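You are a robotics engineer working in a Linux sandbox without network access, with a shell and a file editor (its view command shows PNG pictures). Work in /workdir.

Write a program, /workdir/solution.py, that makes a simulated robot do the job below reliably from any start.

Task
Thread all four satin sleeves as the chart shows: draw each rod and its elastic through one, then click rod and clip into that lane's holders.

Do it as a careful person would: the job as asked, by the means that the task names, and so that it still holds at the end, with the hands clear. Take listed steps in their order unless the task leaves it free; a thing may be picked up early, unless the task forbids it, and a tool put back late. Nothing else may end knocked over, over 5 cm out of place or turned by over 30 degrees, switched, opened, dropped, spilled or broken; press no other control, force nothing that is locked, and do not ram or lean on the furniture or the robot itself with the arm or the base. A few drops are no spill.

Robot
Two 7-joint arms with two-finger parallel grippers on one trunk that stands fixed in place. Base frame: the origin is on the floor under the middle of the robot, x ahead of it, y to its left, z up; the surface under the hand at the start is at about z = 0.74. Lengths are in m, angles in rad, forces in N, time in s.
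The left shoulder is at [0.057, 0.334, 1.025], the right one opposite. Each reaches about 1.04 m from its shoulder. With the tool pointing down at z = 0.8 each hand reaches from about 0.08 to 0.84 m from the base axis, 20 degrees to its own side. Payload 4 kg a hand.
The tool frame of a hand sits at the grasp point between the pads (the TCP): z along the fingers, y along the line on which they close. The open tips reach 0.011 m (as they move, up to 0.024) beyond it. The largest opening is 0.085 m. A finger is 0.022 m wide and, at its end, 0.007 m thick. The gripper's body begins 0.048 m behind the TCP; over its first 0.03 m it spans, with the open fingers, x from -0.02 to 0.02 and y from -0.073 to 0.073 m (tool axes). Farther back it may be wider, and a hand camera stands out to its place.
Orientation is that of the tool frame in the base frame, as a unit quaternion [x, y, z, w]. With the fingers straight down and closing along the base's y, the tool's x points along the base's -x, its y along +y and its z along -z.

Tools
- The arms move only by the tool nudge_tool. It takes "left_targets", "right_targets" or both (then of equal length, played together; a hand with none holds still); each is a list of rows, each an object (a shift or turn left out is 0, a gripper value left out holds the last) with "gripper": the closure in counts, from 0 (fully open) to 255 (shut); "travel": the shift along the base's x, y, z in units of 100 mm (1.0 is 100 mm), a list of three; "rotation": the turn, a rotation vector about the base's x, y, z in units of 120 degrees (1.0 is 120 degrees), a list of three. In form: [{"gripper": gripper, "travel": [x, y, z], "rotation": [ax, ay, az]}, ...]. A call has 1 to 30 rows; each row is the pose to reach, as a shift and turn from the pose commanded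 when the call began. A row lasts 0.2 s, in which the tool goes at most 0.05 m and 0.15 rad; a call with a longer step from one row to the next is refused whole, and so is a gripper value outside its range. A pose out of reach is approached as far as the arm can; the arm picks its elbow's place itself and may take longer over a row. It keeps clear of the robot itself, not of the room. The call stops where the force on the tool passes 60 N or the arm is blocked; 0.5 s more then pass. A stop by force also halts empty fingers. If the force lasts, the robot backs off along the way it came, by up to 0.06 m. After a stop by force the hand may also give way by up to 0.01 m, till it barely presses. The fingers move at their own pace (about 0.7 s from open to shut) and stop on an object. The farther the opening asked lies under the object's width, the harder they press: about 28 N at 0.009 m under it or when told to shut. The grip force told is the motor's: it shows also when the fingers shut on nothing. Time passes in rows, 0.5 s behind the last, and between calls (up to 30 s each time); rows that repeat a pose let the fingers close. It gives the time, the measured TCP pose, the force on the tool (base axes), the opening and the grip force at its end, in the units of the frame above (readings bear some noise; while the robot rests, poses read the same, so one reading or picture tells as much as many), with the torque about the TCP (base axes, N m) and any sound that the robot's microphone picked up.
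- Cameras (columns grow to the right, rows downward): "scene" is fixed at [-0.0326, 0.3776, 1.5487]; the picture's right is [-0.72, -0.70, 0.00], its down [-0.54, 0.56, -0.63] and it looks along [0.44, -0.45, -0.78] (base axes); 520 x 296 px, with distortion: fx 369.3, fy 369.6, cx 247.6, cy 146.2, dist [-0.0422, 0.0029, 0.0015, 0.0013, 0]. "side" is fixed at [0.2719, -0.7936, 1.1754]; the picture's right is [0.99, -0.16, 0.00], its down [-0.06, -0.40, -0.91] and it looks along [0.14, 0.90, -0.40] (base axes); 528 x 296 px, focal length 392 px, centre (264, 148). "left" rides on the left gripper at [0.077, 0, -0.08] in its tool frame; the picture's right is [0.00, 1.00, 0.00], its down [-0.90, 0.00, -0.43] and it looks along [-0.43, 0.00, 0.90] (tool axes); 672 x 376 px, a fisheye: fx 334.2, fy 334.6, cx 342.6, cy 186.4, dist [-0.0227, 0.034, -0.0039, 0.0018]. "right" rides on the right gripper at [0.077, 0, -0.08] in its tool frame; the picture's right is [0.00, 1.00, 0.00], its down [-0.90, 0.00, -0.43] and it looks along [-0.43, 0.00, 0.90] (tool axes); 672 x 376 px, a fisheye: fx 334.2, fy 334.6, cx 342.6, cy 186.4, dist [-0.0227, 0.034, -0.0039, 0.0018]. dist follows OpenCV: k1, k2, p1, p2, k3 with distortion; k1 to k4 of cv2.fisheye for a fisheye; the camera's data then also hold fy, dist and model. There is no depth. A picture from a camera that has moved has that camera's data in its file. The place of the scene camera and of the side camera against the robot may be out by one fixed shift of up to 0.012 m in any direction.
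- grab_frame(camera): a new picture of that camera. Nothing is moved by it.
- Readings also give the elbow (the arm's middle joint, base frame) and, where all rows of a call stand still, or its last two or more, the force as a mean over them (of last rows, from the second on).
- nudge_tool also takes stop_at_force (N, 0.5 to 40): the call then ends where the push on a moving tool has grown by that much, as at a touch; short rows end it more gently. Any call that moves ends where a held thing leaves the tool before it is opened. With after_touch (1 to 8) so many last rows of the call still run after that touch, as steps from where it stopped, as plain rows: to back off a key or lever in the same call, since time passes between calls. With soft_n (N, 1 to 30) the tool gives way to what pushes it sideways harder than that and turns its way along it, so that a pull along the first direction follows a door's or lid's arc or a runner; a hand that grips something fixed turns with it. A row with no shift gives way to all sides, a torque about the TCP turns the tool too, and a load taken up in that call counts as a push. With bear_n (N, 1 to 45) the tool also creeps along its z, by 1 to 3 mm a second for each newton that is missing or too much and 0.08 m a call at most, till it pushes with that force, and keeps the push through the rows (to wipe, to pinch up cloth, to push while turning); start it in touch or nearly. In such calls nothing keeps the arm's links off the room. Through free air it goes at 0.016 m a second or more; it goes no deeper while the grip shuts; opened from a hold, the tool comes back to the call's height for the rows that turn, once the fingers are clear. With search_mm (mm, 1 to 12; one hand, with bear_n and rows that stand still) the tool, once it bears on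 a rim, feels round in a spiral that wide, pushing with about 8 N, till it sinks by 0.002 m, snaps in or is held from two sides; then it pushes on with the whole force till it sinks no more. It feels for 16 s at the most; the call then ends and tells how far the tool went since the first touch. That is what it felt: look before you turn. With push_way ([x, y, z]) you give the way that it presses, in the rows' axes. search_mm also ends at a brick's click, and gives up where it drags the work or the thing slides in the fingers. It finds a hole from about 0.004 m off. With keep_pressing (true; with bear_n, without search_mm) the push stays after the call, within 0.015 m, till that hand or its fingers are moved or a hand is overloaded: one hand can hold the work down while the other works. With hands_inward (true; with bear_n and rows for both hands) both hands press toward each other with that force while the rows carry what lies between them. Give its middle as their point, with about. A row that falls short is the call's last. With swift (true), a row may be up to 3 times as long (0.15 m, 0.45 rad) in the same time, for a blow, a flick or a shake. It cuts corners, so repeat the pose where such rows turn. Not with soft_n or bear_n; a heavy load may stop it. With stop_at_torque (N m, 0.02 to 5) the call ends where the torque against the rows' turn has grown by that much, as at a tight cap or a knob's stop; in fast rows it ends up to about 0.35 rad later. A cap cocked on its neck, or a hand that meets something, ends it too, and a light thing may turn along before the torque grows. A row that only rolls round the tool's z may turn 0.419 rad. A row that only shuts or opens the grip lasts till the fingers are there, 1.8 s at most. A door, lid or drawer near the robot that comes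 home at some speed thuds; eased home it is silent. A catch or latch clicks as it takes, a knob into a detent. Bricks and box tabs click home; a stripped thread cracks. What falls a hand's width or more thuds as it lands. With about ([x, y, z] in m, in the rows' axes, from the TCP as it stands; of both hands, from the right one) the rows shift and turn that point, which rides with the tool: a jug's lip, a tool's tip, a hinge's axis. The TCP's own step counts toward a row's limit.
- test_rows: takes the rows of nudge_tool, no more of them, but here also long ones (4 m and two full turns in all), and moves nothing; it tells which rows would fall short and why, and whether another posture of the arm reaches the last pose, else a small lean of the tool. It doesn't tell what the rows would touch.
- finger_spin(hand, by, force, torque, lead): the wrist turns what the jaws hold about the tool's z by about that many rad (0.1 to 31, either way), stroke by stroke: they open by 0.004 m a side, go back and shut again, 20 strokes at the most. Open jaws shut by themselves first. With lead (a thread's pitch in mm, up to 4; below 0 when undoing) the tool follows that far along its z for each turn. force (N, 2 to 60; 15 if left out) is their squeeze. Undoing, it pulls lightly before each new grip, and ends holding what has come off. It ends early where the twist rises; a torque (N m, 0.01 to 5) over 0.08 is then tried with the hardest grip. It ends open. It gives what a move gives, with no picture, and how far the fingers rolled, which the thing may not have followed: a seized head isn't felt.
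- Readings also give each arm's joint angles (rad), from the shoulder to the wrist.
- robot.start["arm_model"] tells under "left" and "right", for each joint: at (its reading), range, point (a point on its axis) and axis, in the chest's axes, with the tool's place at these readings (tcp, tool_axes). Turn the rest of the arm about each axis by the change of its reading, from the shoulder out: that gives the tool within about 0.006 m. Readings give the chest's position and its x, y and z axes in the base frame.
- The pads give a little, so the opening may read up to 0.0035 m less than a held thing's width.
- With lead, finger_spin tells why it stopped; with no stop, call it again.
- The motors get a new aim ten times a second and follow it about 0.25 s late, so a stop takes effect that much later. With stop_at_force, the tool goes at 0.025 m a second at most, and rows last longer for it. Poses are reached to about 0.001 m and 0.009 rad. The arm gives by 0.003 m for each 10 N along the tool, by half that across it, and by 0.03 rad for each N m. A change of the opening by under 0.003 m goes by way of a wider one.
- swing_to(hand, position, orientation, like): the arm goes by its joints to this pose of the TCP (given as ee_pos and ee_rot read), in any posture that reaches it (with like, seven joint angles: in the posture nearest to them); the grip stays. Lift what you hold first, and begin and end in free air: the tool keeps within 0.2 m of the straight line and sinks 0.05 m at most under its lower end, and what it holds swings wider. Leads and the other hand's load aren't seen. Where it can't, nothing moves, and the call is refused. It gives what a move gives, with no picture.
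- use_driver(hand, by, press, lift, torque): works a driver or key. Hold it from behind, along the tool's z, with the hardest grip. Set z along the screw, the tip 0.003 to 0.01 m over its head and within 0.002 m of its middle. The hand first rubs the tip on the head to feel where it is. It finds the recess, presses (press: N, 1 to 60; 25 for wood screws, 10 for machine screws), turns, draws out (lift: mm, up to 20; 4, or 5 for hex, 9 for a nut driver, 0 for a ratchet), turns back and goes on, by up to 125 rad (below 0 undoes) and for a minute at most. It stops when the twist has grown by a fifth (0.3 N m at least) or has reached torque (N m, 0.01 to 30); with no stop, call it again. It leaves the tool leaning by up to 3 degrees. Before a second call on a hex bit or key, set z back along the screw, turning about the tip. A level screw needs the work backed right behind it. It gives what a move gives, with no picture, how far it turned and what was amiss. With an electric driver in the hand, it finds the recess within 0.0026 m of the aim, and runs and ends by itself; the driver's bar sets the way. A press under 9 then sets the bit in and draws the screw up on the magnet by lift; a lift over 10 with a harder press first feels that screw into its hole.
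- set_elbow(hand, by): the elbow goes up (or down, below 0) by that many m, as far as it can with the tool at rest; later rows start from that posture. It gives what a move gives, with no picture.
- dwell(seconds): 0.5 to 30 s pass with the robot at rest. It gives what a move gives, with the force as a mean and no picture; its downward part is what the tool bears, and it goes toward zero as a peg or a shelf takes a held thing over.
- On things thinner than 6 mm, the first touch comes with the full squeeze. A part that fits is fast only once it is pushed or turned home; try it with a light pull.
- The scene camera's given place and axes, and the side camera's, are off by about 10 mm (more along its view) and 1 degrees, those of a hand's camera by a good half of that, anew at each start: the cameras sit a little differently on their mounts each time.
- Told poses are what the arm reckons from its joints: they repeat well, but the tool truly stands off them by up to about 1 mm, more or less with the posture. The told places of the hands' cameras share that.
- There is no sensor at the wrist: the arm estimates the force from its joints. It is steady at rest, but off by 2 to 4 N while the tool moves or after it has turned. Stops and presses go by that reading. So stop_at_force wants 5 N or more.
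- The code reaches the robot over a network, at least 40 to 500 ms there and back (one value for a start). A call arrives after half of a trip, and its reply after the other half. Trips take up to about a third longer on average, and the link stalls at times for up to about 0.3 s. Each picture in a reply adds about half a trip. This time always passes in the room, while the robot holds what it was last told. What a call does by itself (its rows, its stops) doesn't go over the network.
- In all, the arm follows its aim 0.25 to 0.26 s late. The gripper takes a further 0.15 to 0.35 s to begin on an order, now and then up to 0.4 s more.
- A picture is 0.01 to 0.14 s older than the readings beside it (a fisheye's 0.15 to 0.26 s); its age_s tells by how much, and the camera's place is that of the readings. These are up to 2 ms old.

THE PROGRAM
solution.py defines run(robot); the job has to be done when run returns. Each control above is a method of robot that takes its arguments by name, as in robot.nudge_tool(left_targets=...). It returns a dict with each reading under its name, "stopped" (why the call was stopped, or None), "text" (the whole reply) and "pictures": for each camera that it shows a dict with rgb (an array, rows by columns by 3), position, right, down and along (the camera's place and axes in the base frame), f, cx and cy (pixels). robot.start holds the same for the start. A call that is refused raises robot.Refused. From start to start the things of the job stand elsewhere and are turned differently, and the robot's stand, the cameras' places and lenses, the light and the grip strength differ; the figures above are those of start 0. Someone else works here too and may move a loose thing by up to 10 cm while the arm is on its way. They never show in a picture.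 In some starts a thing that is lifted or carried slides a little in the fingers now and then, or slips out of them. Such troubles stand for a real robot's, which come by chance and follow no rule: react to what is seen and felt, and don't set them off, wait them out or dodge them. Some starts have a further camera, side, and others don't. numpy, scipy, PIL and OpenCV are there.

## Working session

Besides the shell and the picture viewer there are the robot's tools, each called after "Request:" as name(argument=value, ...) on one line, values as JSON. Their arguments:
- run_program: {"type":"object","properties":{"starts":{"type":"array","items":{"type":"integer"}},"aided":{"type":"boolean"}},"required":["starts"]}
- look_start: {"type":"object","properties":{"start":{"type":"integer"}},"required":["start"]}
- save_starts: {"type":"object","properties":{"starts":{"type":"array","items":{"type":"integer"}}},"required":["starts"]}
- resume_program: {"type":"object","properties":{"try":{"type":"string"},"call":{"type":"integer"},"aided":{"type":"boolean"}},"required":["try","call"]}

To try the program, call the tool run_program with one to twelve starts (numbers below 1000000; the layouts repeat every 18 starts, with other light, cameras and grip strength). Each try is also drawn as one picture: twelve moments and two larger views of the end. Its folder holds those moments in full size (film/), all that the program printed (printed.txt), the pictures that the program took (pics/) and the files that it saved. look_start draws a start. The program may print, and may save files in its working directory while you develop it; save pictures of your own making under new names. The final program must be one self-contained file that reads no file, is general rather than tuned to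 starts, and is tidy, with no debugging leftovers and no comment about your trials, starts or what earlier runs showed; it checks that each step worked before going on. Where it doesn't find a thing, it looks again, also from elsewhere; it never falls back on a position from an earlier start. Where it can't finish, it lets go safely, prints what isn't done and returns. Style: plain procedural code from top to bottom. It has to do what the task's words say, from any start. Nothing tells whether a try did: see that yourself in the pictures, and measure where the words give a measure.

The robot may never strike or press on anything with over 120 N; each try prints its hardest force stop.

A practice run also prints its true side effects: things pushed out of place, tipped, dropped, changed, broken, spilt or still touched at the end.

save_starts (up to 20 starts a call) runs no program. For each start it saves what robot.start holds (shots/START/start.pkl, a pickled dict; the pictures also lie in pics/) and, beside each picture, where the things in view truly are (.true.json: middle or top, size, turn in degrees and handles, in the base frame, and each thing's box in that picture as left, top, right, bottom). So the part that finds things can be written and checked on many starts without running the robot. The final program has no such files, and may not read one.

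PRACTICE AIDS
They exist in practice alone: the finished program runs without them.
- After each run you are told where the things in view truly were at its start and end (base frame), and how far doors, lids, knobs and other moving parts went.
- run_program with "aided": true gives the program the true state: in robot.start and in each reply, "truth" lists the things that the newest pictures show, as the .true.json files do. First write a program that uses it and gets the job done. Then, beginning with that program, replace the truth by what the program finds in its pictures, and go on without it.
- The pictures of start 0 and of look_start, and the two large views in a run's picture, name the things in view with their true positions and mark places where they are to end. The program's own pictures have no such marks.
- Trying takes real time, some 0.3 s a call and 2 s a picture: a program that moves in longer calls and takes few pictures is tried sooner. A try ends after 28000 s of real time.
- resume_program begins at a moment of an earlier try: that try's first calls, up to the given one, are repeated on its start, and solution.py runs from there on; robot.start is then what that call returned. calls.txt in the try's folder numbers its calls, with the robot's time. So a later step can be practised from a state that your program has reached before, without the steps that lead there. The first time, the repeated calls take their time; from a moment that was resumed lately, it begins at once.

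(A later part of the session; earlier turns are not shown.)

View /workdir/v/m_scene0.png

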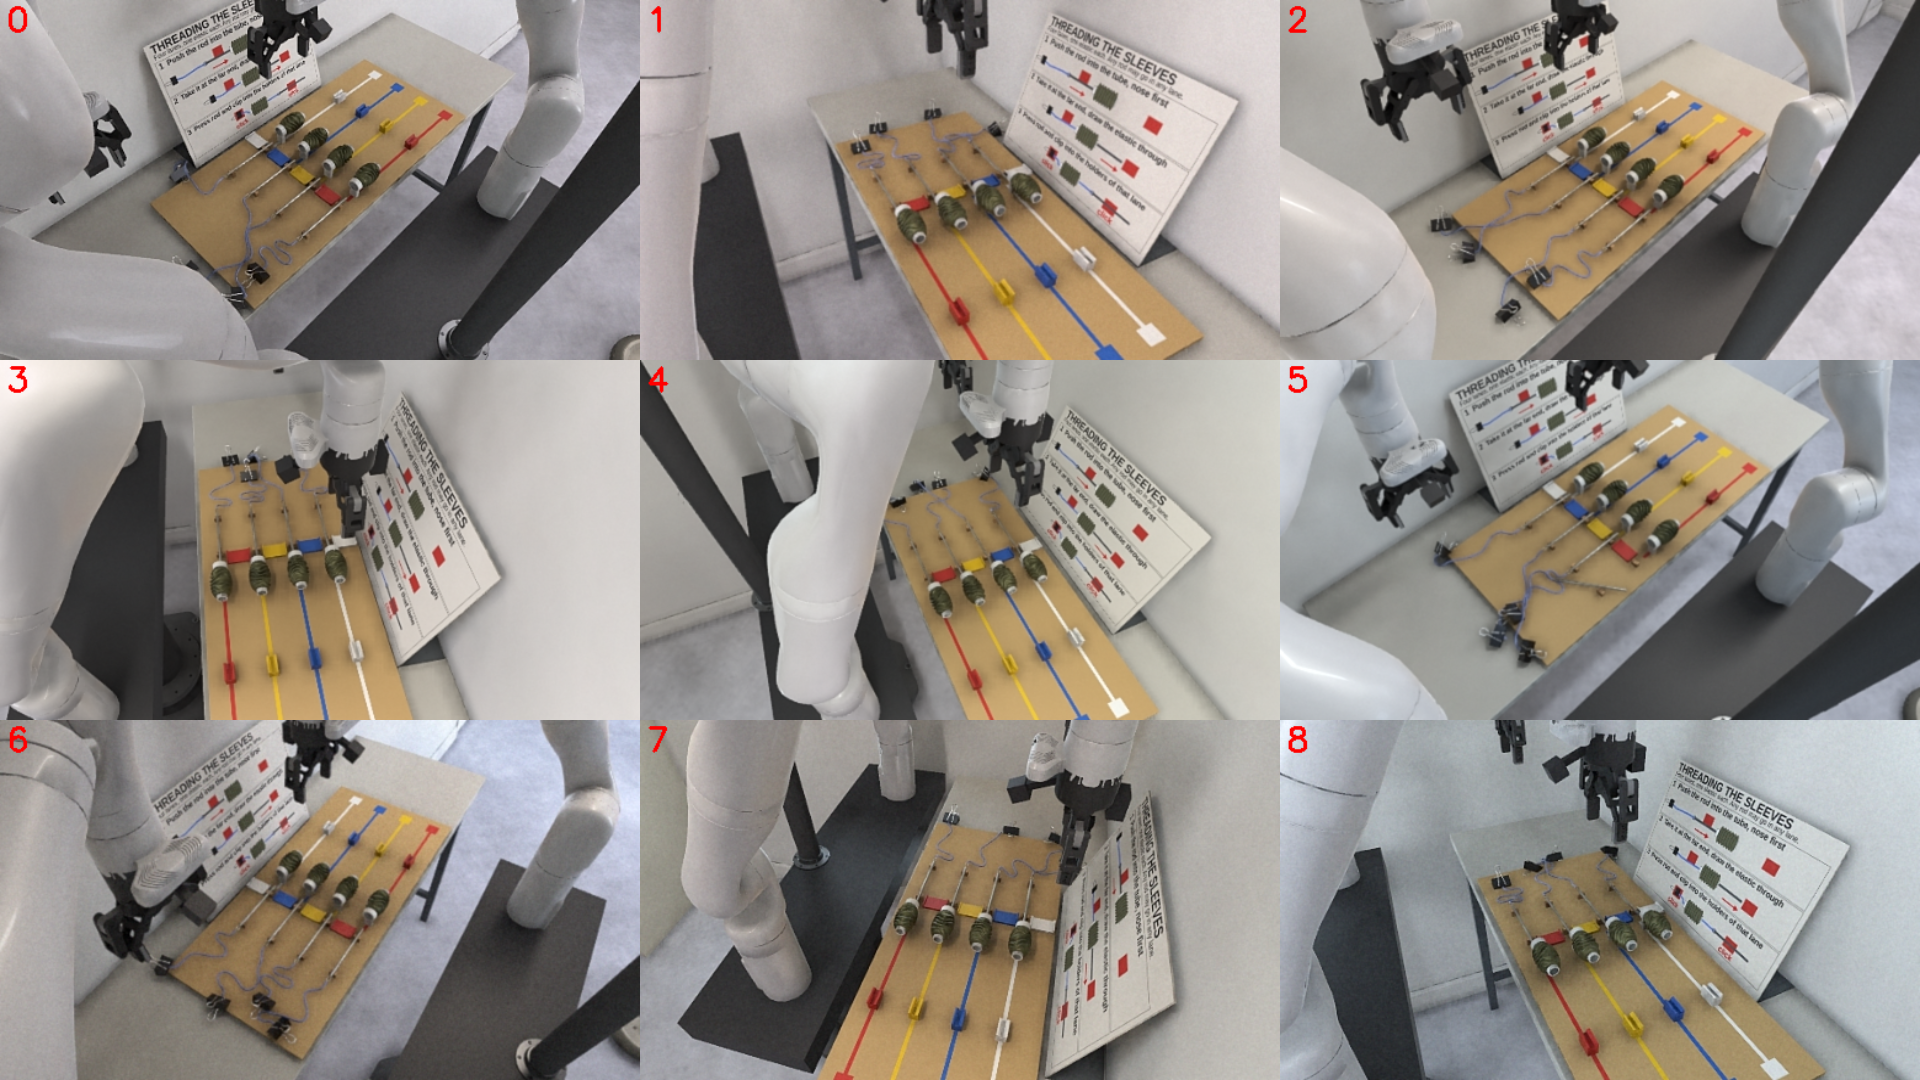

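View /workdir/v/m_scene1.png

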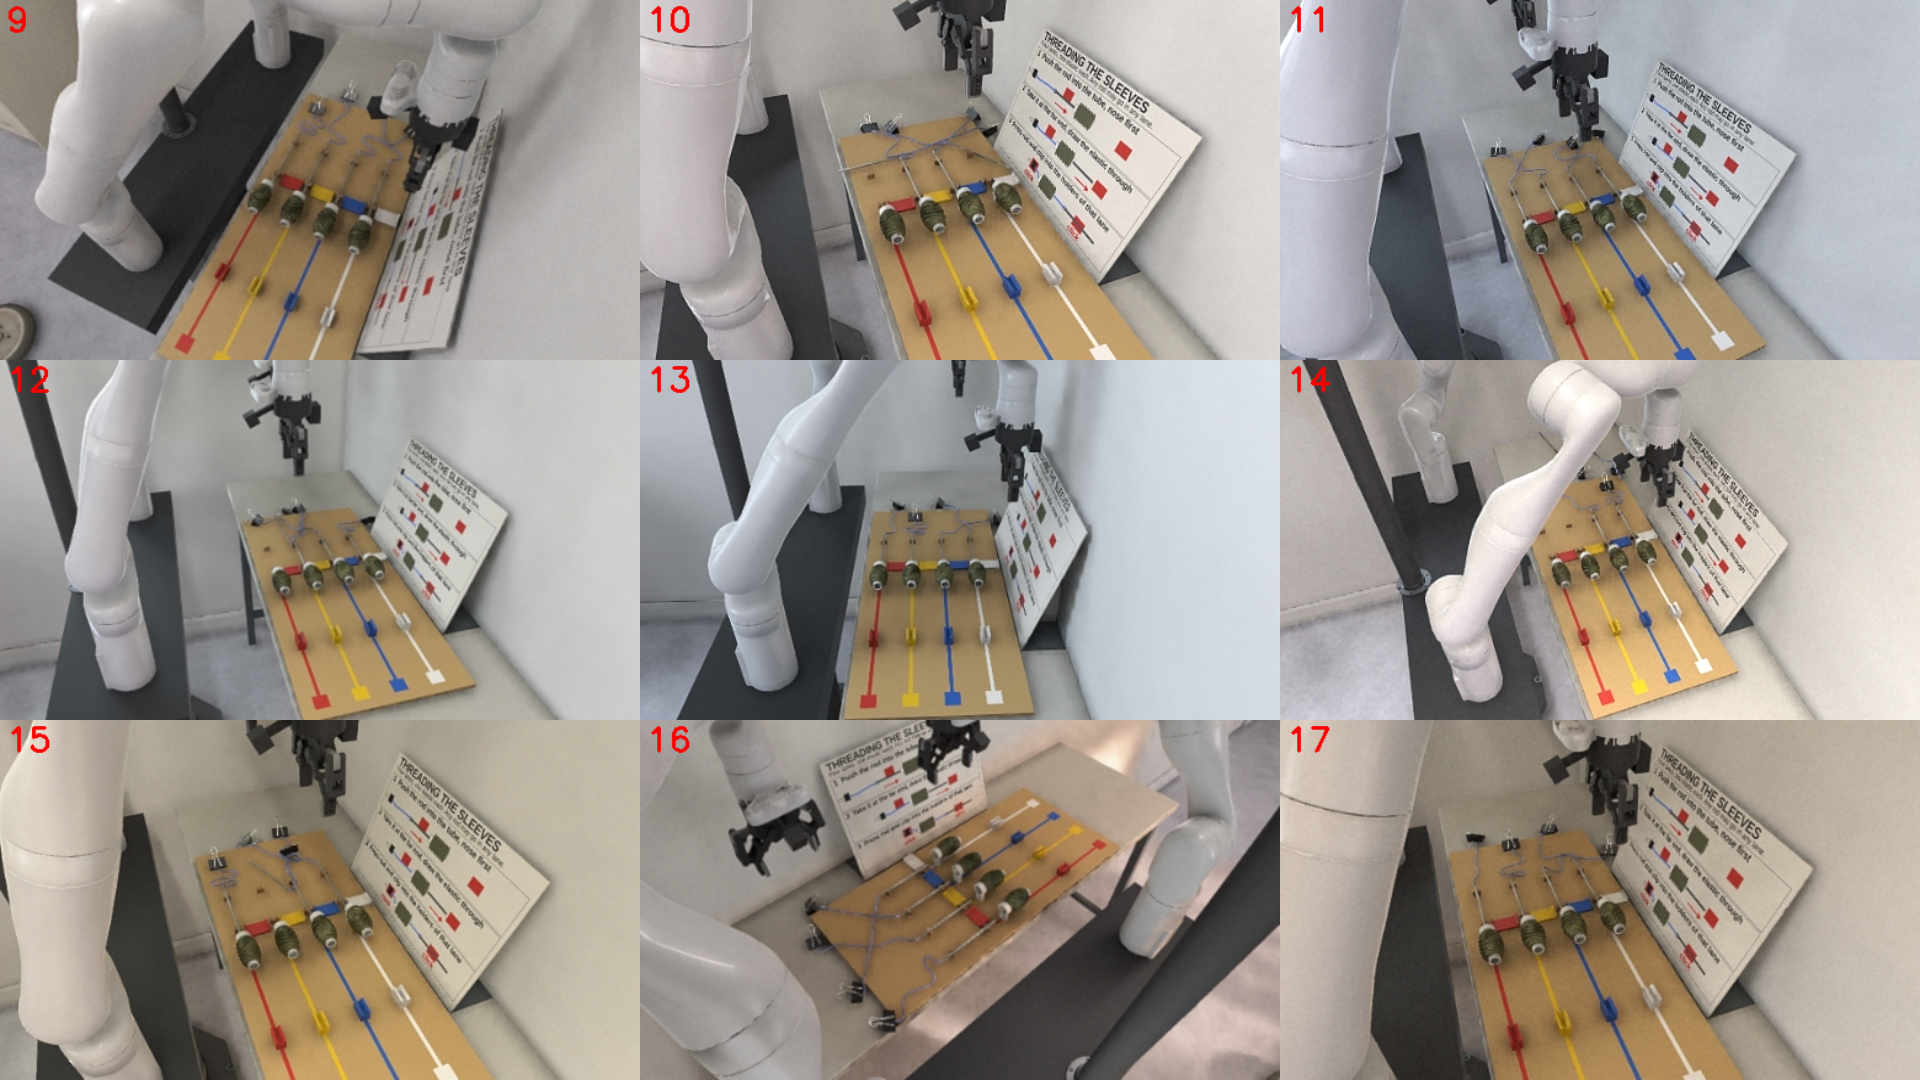

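View /workdir/v/m_left0.png

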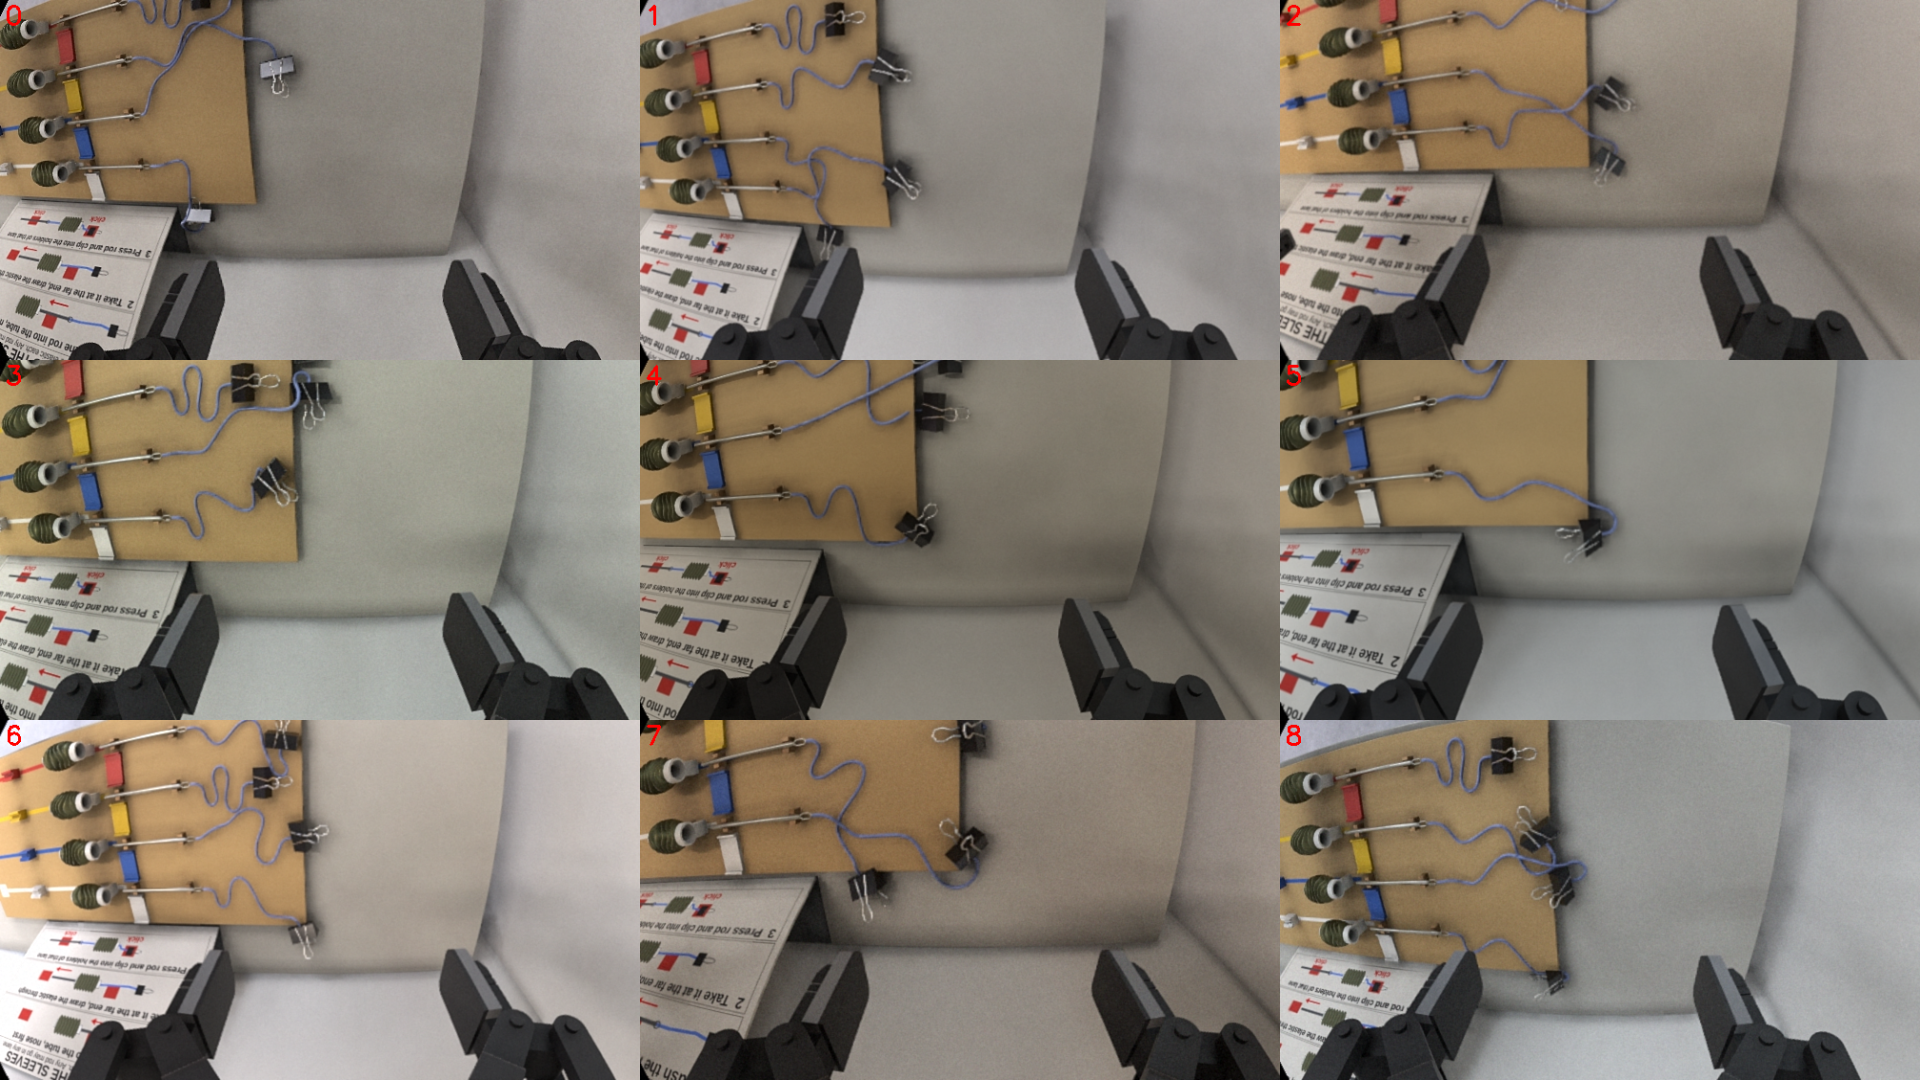

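View /workdir/v/m_left1.png

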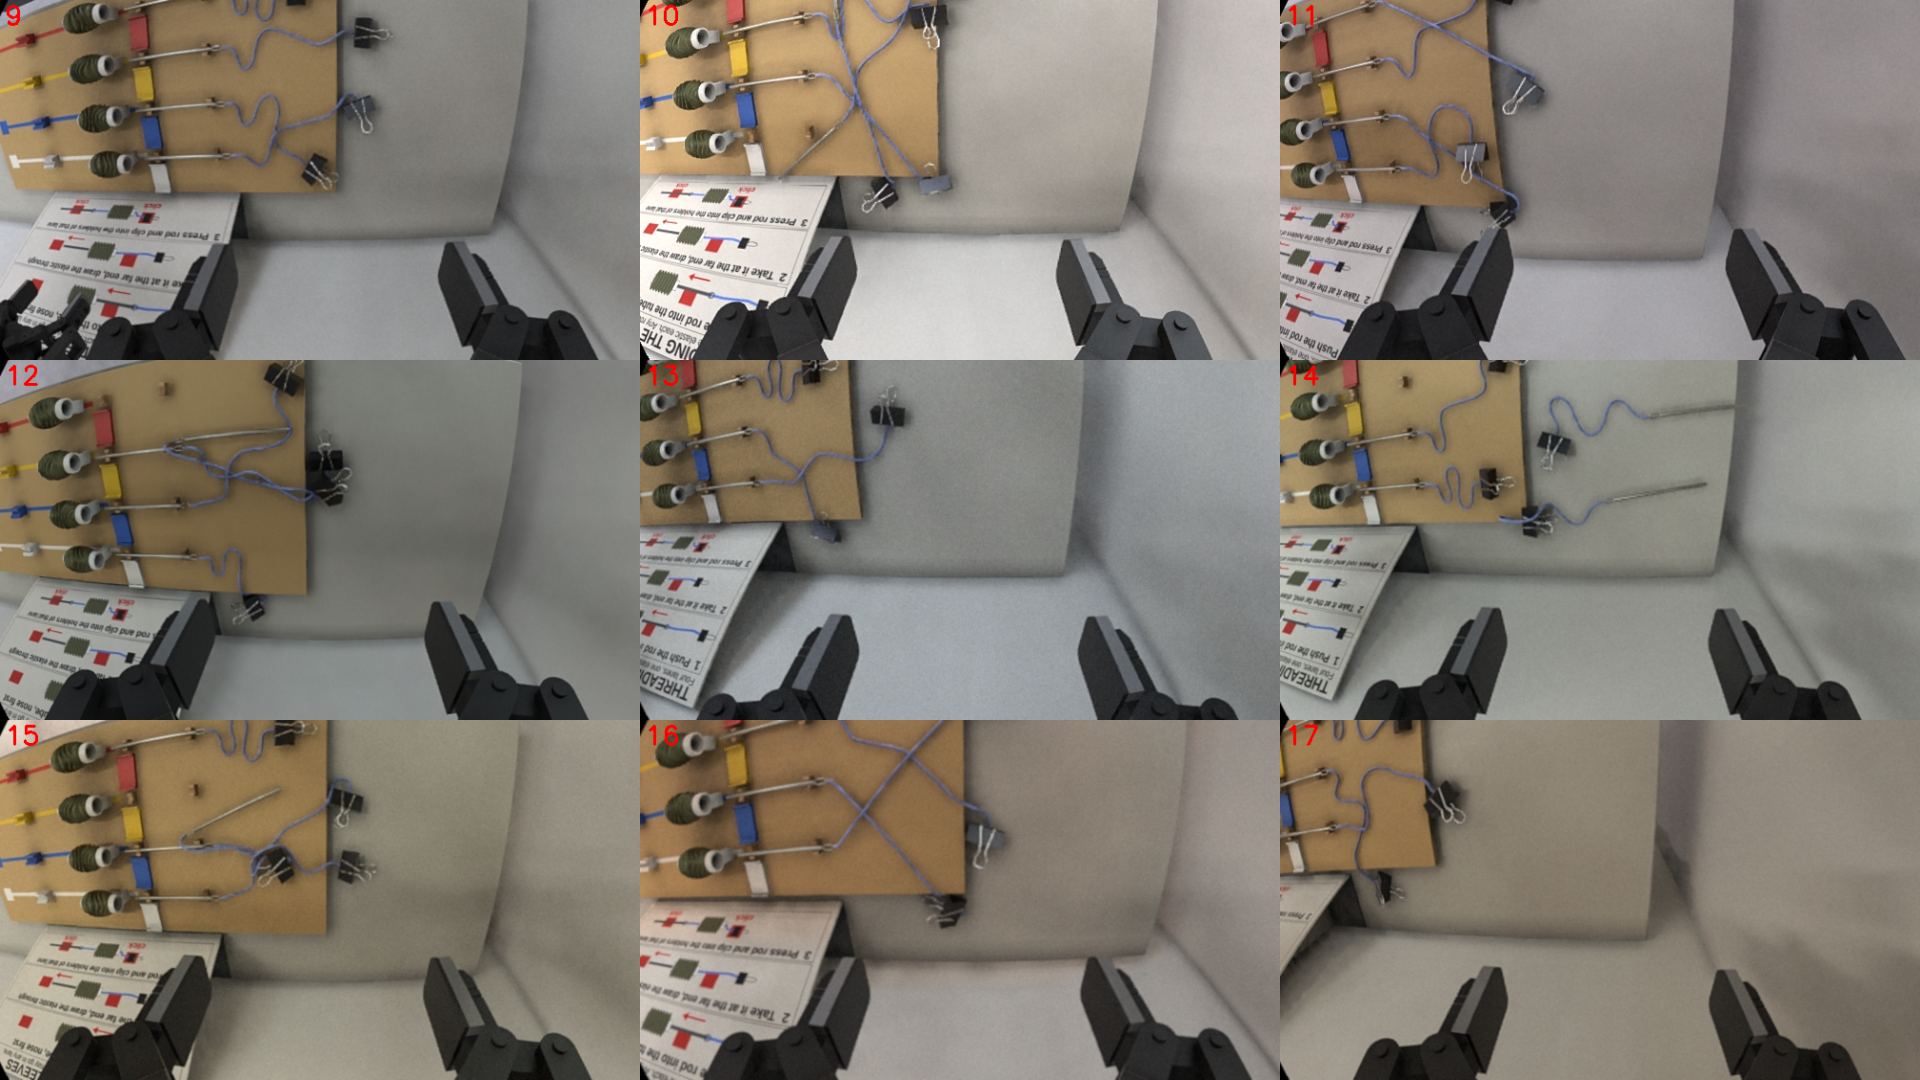

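Request:
look_start(start=14)

```text
time_s: 0.0
left_ee_pos: [0.5064, 0.3419, 1.0818]
left_ee_rot: [0.001, 1.0, -0.001, 0.0]
left_ft_force: [0.0, 0.0, 0.0]
left_ft_torque: [0.0, 0.0, 0.0]
left_width: 0.0853
left_grasp_force: 0.1
left_joint angles: [0.667, 0.466, 1.134, 1.375, -0.421, 1.559, -2.71]
left_elbow: [0.2178, 0.217, 1.398]
right_ee_pos: [0.5279, -0.1266, 0.9986]
right_ee_rot: [-0.001, 1.0, -0.001, 0.0]
right_ft_force: [0.0, 0.0, 0.0]
right_ft_torque: [0.0, 0.0, 0.0]
right_width: 0.0853
right_grasp_force: 0.1
right_joint angles: [0.066, 0.59, -0.607, 1.307, 0.332, 1.346, 2.475]
right_elbow: [0.2908, -0.321, 1.3769]
chest position: [-0.0, 0.0002, 1.0247]
chest axes: [[1.0, 0.0004, 0.0], [-0.0004, 1.0, 0.0], [0.0, 0.0, 1.0]]
pictures: runs/002_start14/pics/000_scene.png, runs/002_start14/pics/000_right.png, runs/002_start14/pics/000_left.png, runs/002_start14/pics/000_side.png
```

```bash
mkdir -p /workdir/dev; cd /workdir; cat > dev/base0.py <<'EOF'
import numpy as np, cv2, pickle, time
from scipy.spatial.transform import Rotation as Rot
S = {}
def setup(robot):
    S['robot']=robot; S['last']=robot.start; S['n']=0
    for h in ('left','right'):
        S[h]=[np.array(robot.start[h+'_ee_pos'],float), Rot.from_quat(robot.start[h+'_ee_rot'])]
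def down(yaw=0.0, pitch=0.0):
    # yaw (deg) about base z from the start orientation; pitch about tool y
    return Rot.from_euler('z',yaw,degrees=True)*Rot.from_quat([0,1,0,0])*Rot.from_euler('y',pitch,degrees=True)
def move(h,p=None,R=None,grip=None,step=0.04,turn=0.14,hold=0,**kw):
    p0,R0=S[h]
    p=p0 if p is None else np.array(p,float); R=R0 if R is None else R
    d=p-p0; w=(R*R0.inv()).as_rotvec()
    n=max(1,int(np.ceil(max(np.linalg.norm(d)/step,np.linalg.norm(w)/turn))))
    fr=[(i+1)/n for i in range(n)]+[1.0]*hold
    done=0.0
    while fr:
        part,fr=fr[:30],fr[30:]
        rows=[]
        for f in part:
            r={'travel':list((f-done)*d*10),'rotation':list((f-done)*w/np.radians(120))}
            if grip is not None: r['gripper']=int(grip)
            rows.append(r)
        t=time.time()
        o=S['robot'].nudge_tool(**{h+'_targets':rows},**kw)
        S['last']=o; done=part[-1]
        if o['stopped']:
            S[h]=[np.array(o[h+'_ee_pos'],float), Rot.from_quat(o[h+'_ee_rot'])]
            print('STOP',o['stopped']); return o
    S[h]=[p,R]
    return o
def snap(h,name):
    o=S['robot'].grab_frame(camera=h)
    pic=o['pictures'][h]
    pickle.dump({'pic':pic,'pos':S['last'].get(h+'_ee_pos'),'rot':S['last'].get(h+'_ee_rot')},open(f'{name}.pkl','wb'))
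    return pic
EOF
cat dev/base0.py > solution.py; cat >> solution.py <<'EOF'
def run(robot):
    setup(robot)
    print(robot.start.keys())
    t=time.time()
    o=move('right',[0.40,-0.40,1.0],down(0))
    print(o['text'],o.keys(),o['pictures'].keys(),time.time()-t)
    o=move('left',[0.36,0.10,0.95],down(0))
    print(o['text'],o.keys(),o['pictures'].keys(),time.time()-t)
    snap('left','a0')
    move('left',[0.33,-0.07,0.86],down(0),hold=2); snap('left','a1')
    move('left',[0.33,0.16,0.86],down(0),hold=2); snap('left','a2')
    move('left',[0.33,0.16,0.83],down(0),hold=2); snap('left','a3')
    o=move('left',[0.368,0.0,0.86],down(-90),hold=2); snap('left','a4')
    print(o['text'])
    o=move('left',[0.33,-0.05,0.82],down(-90),hold=2); snap('left','a5')
    o=move('left',[0.368,-0.03,0.83],down(-90,25),hold=2); snap('left','a6')
    o=move('left',[0.368,0.2,0.95],down(-90),hold=2); snap('left','a7')
    o=move('right',[0.368,-0.33,0.83],down(0),hold=2); snap('right','b0')
    o=move('right',[0.368,-0.33,0.83],down(90),hold=2); snap('right','b1')
    print(o['text'])
    o=move('right',[0.368,-0.25,0.83],down(90,20),hold=2); snap('right','b2')
    o=move('right',[0.368,-0.25,0.95],down(90),hold=2); snap('right','b3')
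    o=move('right',[0.42,-0.15,1.0],down(0,30),hold=2); snap('right','b4')
    print(o['text'])
EOF
```

```text
(no output)
```

Request:
run_program(starts=[0], aided=true)

```text
start 0: the program ran to its end; ended at 39 s after 27 calls; force stops 0; side effects: none; picture: runs/003_start0/film.png
truly, at the start (base frame, m): elastic cord middle [0.305, 0.106, 0.755]; stop clip middle [0.298, 0.175, 0.771], turned -90.0 degrees; jig rod middle [0.292, -0.011, 0.766], turned -90.0 degrees; elastic cord middle [0.361, 0.16, 0.753]; stop clip middle [0.412, 0.257, 0.759], turned -169.0 degrees; jig rod middle [0.368, -0.011, 0.766], turned -90.0 degrees; elastic cord middle [0.361, 0.141, 0.757]; stop clip middle [0.295, 0.238, 0.765], turned -129.0 degrees; jig rod middle [0.444, -0.009, 0.767], turned -90.0 degrees; elastic cord middle [0.581, 0.102, 0.754]; stop clip middle [0.605, 0.121, 0.766], turned -1.0 degrees; jig rod middle [0.52, -0.011, 0.766], turned -90.0 degrees; threading jig middle [0.419, -0.146, 0.773], turned -90.0 degrees; threading chart middle [0.647, -0.13, 0.886], turned -90.0 degrees
truly, at the end (base frame, m): elastic cord middle [0.305, 0.106, 0.755]; stop clip middle [0.298, 0.175, 0.771], turned -90.0 degrees; jig rod middle [0.292, -0.011, 0.766], turned -90.0 degrees; elastic cord middle [0.361, 0.16, 0.753]; stop clip middle [0.412, 0.257, 0.759], turned -169.0 degrees; jig rod middle [0.368, -0.011, 0.766], turned -90.0 degrees; elastic cord middle [0.361, 0.141, 0.757]; stop clip middle [0.295, 0.238, 0.765], turned -129.0 degrees; jig rod middle [0.444, -0.009, 0.767], turned -90.0 degrees; elastic cord middle [0.581, 0.102, 0.754]; stop clip middle [0.605, 0.121, 0.766], turned -1.0 degrees; jig rod middle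 [0.52, -0.011, 0.766], turned -90.0 degrees; threading jig middle [0.419, -0.146, 0.773], turned -90.0 degrees; threading chart middle [0.647, -0.13, 0.886], turned -90.0 degrees
rce: [0.13, -0.67, -2.4]
left_ft_torque: [0.38, 0.07, 0.17]
left_width: 0.0853
left_grasp_force: 0.1
left_joint angles: [0.134, 0.948, -1.244, 1.737, 0.96, 1.211, 3.061]
left_elbow: [0.3959, 0.294, 1.275]
right_ee_pos: [0.3997, -0.3995, 1.0003]
right_ee_rot: [0.0, 1.0, 0.0, 0.001]
right_ft_force: [0.4, 0.4, -0.5]
right_mean force: [0.76, 0.52, -0.36]
right_ft_torque: [-0.22, 0.05, -0.02]
right_width: 0.0853
right_grasp_force: 0.1
right_joint angles: [-1.021, 0.279, -1.016, 1.833, 0.257, 1.169, 3.065]
right_elbow: [0.1109, -0.4292, 1.4311]
left joints allow a turn about the tool's z of: [0.175, -6.283]
chest position: [-0.0, 0.0, 1.0248]
chest axes: [[1.0, 0.0, 0.0], [0.0, 1.0, 0.0], [0.0, 0.0, 1.0]]
time_s: 30.4
left_ee_pos: [0.3684, 0.2002, 0.9501]
left_ee_rot: [0.708, 0.706, -0.001, -0.001]
left_ft_force: [-1.4, 1.4, -2.8]
left_ft_torque: [0.01, -0.3, -0.01]
left_width: 0.0853
left_grasp_force: 0.1
left_joint angles: [-0.449, 1.147, -1.963, 1.969, 1.021, 1.733, 3.065]
left_elbow: [0.397, 0.5079, 1.2038]
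right_ee_pos: [0.3678, -0.3292, 0.8304]
right_ee_rot: [-0.688, 0.726, 0.001, 0.002]
right_ft_force: [1.6, -2.3, -2.7]
right_ft_torque: [0.29, 0.53, 0.09]
right_width: 0.0853
right_grasp_force: 0.1
right_joint angles: [-0.682, 1.669, -2.11, 2.236, 1.3, 2.049, 3.067]
right_elbow: [0.3761, -0.6061, 0.9891]
right hand out of reach, approached as far as the arm can: row 12 (row 12: joint 6, 7 at its end (1 is at the shoulder); short by 0.001 m and 0.052 rad)
right joints allow a turn about the tool's z of: [6.283, 0.0]
chest position: [-0.0, 0.0, 1.0248]
chest axes: [[1.0, 0.0, 0.0], [0.0, 1.0, 0.0], [0.0, 0.0, 1.0]]
time_s: 38.7
left_ee_pos: [0.3684, 0.2002, 0.9501]
left_ee_rot: [0.708, 0.706, -0.001, -0.001]
left_ft_force: [-1.3, 0.6, -2.8]
left_mean force: [-0.98, 0.81, -3.19]
left_ft_torque: [0.01, -0.22, -0.18]
left_width: 0.0853
left_grasp_force: 0.0
left_joint angles: [-0.45, 1.147, -1.963, 1.969, 1.021, 1.733, 3.065]
left_elbow: [0.397, 0.5079, 1.2031]
right_ee_pos: [0.4194, -0.1487, 0.9997]
right_ee_rot: [0.025, 0.965, -0.007, -0.261]
right_ft_force: [0.8, 0.2, -0.1]
right_mean force: [0.78, 0.51, 0.17]
right_ft_torque: [-0.03, 0.07, 0.23]
right_width: 0.0853
right_grasp_force: 0.0
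right_joint angles: [-0.201, 1.002, -1.363, 1.23, 0.518, 1.873, 2.044]
right_elbow: [0.402, -0.4109, 1.2571]
right joints allow a turn about the tool's z of: [6.283, -1.222]
chest position: [-0.0, 0.0, 1.0248]
chest axes: [[1.0, 0.0, 0.0], [0.0, 1.0, 0.0], [0.0, 0.0, 1.0]]
```

```bash
cd /workdir; ls runs/003_start0 runs/003_start0/*/; cat runs/003_start0/calls.txt; head -c 5000 runs/003_start0/printed.txt
```

```text
runs/003_start0:
a0.pkl
a1.pkl
a2.pkl
a3.pkl
a4.pkl
a5.pkl
a6.pkl
a7.pkl
b0.pkl
b1.pkl
b2.pkl
b3.pkl
b4.pkl
calls.txt
film
film.png
pics
printed.txt
solution.py

runs/003_start0/film/:
00_0s.png
01_5s.png
02_5s.png
03_11s.png
04_17s.png
05_17s.png
06_24s.png
07_24s.png
08_30s.png
09_39s.png
10_39s.png
11_39s.png

runs/003_start0/pics/:
000_left.json
000_left.png
000_right.json
000_right.png
000_scene.json
000_scene.png
000_side.json
000_side.png
004_left.json
004_left.png
006_left.json
006_left.png
009_left.json
009_left.png
011_left.json
011_left.png
014_left.json
014_left.png
016_left.json
016_left.png
018_left.json
018_left.png
021_left.json
021_left.png
023_right.json
023_right.png
026_right.json
026_right.png
028_right.json
028_right.png
030_right.json
030_right.png
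033_right.json
033_right.png
1 3.1 s nudge_tool
2 5.4 s nudge_tool
3 5.7 s grab_frame
4 8.0 s nudge_tool
5 8.3 s grab_frame
6 10.8 s nudge_tool
7 11.1 s grab_frame
8 12.6 s nudge_tool
9 12.8 s grab_frame
10 16.6 s nudge_tool
11 16.8 s grab_frame
12 18.5 s nudge_tool
13 18.7 s grab_frame
14 20.9 s nudge_tool
15 21.1 s grab_frame
16 23.8 s nudge_tool
17 24.1 s grab_frame
18 26.3 s nudge_tool
19 26.6 s grab_frame
20 30.4 s nudge_tool
21 30.6 s grab_frame
22 32.5 s nudge_tool
23 32.8 s grab_frame
24 34.7 s nudge_tool
25 35.0 s grab_frame
26 38.7 s nudge_tool
27 38.9 s grab_frame
dict_keys(['stopped', 'text', 'time_s', 'left_ee_pos', 'left_ee_rot', 'left_ft_force', 'left_ft_torque', 'left_width', 'left_grasp_force', 'left_joint angles', 'left_elbow', 'right_ee_pos', 'right_ee_rot', 'right_ft_force', 'right_ft_torque', 'right_width', 'right_grasp_force', 'right_joint angles', 'right_elbow', 'chest position', 'chest axes', 'truth', 'pictures', 'arm_model'])
time_s: 3.1
left_ee_pos: [0.4408, 0.3179, 1.064]
left_ee_rot: [-0.001, 1.0, 0.001, 0.001]
left_ft_force: [-0.6, -0.5, 2.3]
left_ft_torque: [0.1, -0.02, -0.07]
left_width: 0.0853
left_grasp_force: 0.0
left_joint angles: [-0.677, 0.288, -0.929, 1.585, 0.236, 1.386, 2.866]
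left_elbow: [0.1449, 0.4081, 1.43]
right_ee_pos: [0.3999, -0.3993, 1.0004]
right_ee_rot: [-0.001, 1.0, 0.002, 0.001]
right_ft_force: [0.5, 0.2, 1.0]
right_ft_torque: [-0.23, 0.17, 0.07]
right_width: 0.0853
right_grasp_force: 0.1
right_joint angles: [-1.026, 0.281, -1.019, 1.833, 0.257, 1.169, 3.067]
right_elbow: [0.11, -0.4298, 1.431]
right joints allow a turn about the tool's z of: [6.283, -1.047]
chest position: [-0.0, 0.0, 1.0248]
chest axes: [[1.0, 0.0, 0.0], [0.0, 1.0, 0.0], [0.0, 0.0, 1.0]] dict_keys(['stopped', 'text', 'time_s', 'left_ee_pos', 'left_ee_rot', 'left_ft_force', 'left_ft_torque', 'left_width', 'left_grasp_force', 'left_joint angles', 'left_elbow', 'right_ee_pos', 'right_ee_rot', 'right_ft_force', 'right_ft_torque', 'right_width', 'right_grasp_force', 'right_joint angles', 'right_elbow', "right joints allow a turn about the tool's z of", 'chest position', 'chest axes', 'truth', 'pictures']) dict_keys([]) 1.8626353740692139
time_s: 5.4
left_ee_pos: [0.359, 0.1, 0.9495]
left_ee_rot: [-0.001, 1.0, 0.002, 0.0]
left_ft_force: [0.7, -0.1, 2.3]
left_ft_torque: [-0.09, -0.05, -0.11]
left_width: 0.0853
left_grasp_force: 0.0
left_joint angles: [-0.009, 0.415, -0.902, 1.85, 0.375, 1.059, 2.1]
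left_elbow: [0.2249, 0.339, 1.4118]
right_ee_pos: [0.3997, -0.3995, 1.0003]
right_ee_rot: [0.0, 1.0, 0.0, 0.001]
right_ft_force: [0.9, 0.3, -1.1]
right_ft_torque: [-0.21, 0.13, 0.07]
right_width: 0.0853
right_grasp_force: 0.1
right_joint angles: [-1.021, 0.279, -1.016, 1.833, 0.257, 1.169, 3.065]
right_elbow: [0.1109, -0.4292, 1.4311]
left joints allow a turn about the tool's z of: [1.745, -5.76]
chest position: [-0.0, 0.0, 1.0248]
chest axes: [[1.0, -0.0001, 0.0], [0.0001, 1.0, 0.0], [0.0, 0.0, 1.0]] dict_keys(['stopped', 'text', 'time_s', 'left_ee_pos', 'left_ee_rot', 'left_ft_force', 'left_ft_torque', 'left_width', 'left_grasp_force', 'left_joint angles', 'left_elbow', 'right_ee_pos', 'right_ee_rot', 'right_ft_force', 'right_ft_torque', 'right_width', 'right_grasp_force', 'right_joint angles', 'right_elbow', "left joints allow a turn about the tool's z of", 'chest position', 'chest axes', 'truth', 'pictures']) dict_keys([]) 3.200975179672241
time_s: 16.6
left_ee_pos: [0.3674, 0.0004, 0.8599]
left_ee_rot: [0.706, 0.708, -0.001, -0.003]
left_ft_force: [-0.5, -1.0, -3.2]
left_mean force: [0.13, -0.67, -2.4]
left_ft_torque: [0.38, 0.07, 0.17]
left_width: 0.0853
left_grasp_force: 0.1
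left_joint angles: [0.134, 0.948, -1.244, 1.737, 0.96, 1.211, 3.061]
left_elbow: [0.3959, 0.294, 1.275]
right_ee_pos: [0.3997, -0.3995, 1.0003]
right_ee_rot: [0.0, 1.0, 0.0, 0.001]
right_ft_force: [0.4, 0.4, -0.5]
right_mean force: [0.76, 0.52, -0.36]
right_ft_torque: [-0.22, 0.05, -0.02]
right_width: 0.0853
right_grasp_force: 0.1
right_joint angles: [-1.021, 0.279, -1.016, 1.833, 0.257, 1.169, 3.065]
right_elbow: [0.1109, -0.4292, 1.4311]
left joints allow a turn about the tool's z of: [0.175, -6.283]
chest position: [-0.0, 0.0, 1.0248]
chest axes: [[1.0, 0.0, 0.0], [0.0, 1.0, 0.0], [0.0, 0.0, 1.0]]
time_s: 30.4
left_ee_pos: [0.3684, 0.2002, 0.9501]
left_ee_rot: [0.708, 0.706, -0.001, -0.001]
left_ft_force: [-1.4, 1.4, -2.8]
left_ft_torque: [0.01, -0.3, -0.01]
left_width: 0.0853
left_grasp_force: 0.1
left_joint angles: [-0.449, 1.147, -1.963, 1.969, 1.021, 1.733, 3.065]
left_elbow: [0.397, 0.5079, 1.2038]
right_ee_pos: [0.3678, -0.3292, 0.8304]
right_ee_rot: [-0.688, 0.726, 0.001, 0.002]
right_ft_force: [1.6, -2.3, -2.7]
right_ft_torque: [0.29, 0.53, 0.09]
right_width: 0.0853
right_grasp_force: 0.1
right_joint angles: [-0.682, 1.669, -2.11, 2.236, 1.3, 2.049, 3.067]
right_elbow: [0.3761, -0.6061, 0.9891]
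right hand out of reach, approached as far as the arm can: row 12 (row 12: joint 6, 7 at its end (1 is at the shoulder); short by 0.001 m and 0.052 rad)
right joints allow a turn about the tool's z of: [6.283, 0.0]
chest position: [-0.0, 0.0, 1.0248]
chest axes: [[1.0, 0.0, 0.0], [0.0, 1.0, 0.0], [0.0, 0.0, 1.0]]
time_s: 38.7
left_ee_pos: [0.3684, 0.2002, 0.9501]
left_ee_rot: [0.708, 0.706, -0.001, -0.001]
left_ft_force: [-1.3, 0.6, -2.8]
left_mean force: [-0.98, 0.81, -3.19]
left_ft_torque: [0.01, -0.22, -0.18]
left_width: 0.0853
left_grasp_force: 0.0
left_joint angles: [-0.45, 1.147, -1.963, 1.969, 1.021, 1.733, 3.065]
left_elbow: [0.397, 0.5079, 1.2031]
right_ee_pos: [0.4194, -0.1487, 0.9
```

```bash
cd /workdir; cat > dev/mont.py <<'EOF'
import sys,cv2,pickle,numpy as np,os
# usage: mont.py out scale cols files...
out,sc,cols=sys.argv[1],float(sys.argv[2]),int(sys.argv[3])
ims=[]
for f in sys.argv[4:]:
    if f.endswith('.pkl'): im=pickle.load(open(f,'rb'))['pic']['rgb'][:,:,::-1].copy()
    else: im=cv2.imread(f)
    im=cv2.resize(im,None,fx=sc,fy=sc,interpolation=cv2.INTER_CUBIC if sc>=1 else cv2.INTER_AREA)
    cv2.putText(im,os.path.basename(f)[:-4],(5,22),0,0.7,(0,0,255),2)
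    ims.append(im)
H=max(i.shape[0] for i in ims);W=max(i.shape[1] for i in ims)
ims=[cv2.copyMakeBorder(i,0,H-i.shape[0],0,W-i.shape[1],0) for i in ims]
while len(ims)%cols: ims.append(np.zeros_like(ims[0]))
cv2.imwrite(out,np.vstack([np.hstack(ims[i:i+cols]) for i in range(0,len(ims),cols)]))
EOF
R=runs/003_start0; python3 dev/mont.py v/a.png 1.45 2 $R/a{1,2,3,4}.pkl; python3 dev/mont.py v/b.png 1.45 2 $R/a{5,6}.pkl $R/b{0,1,2,4}.pkl
```

```text
(no output)
```

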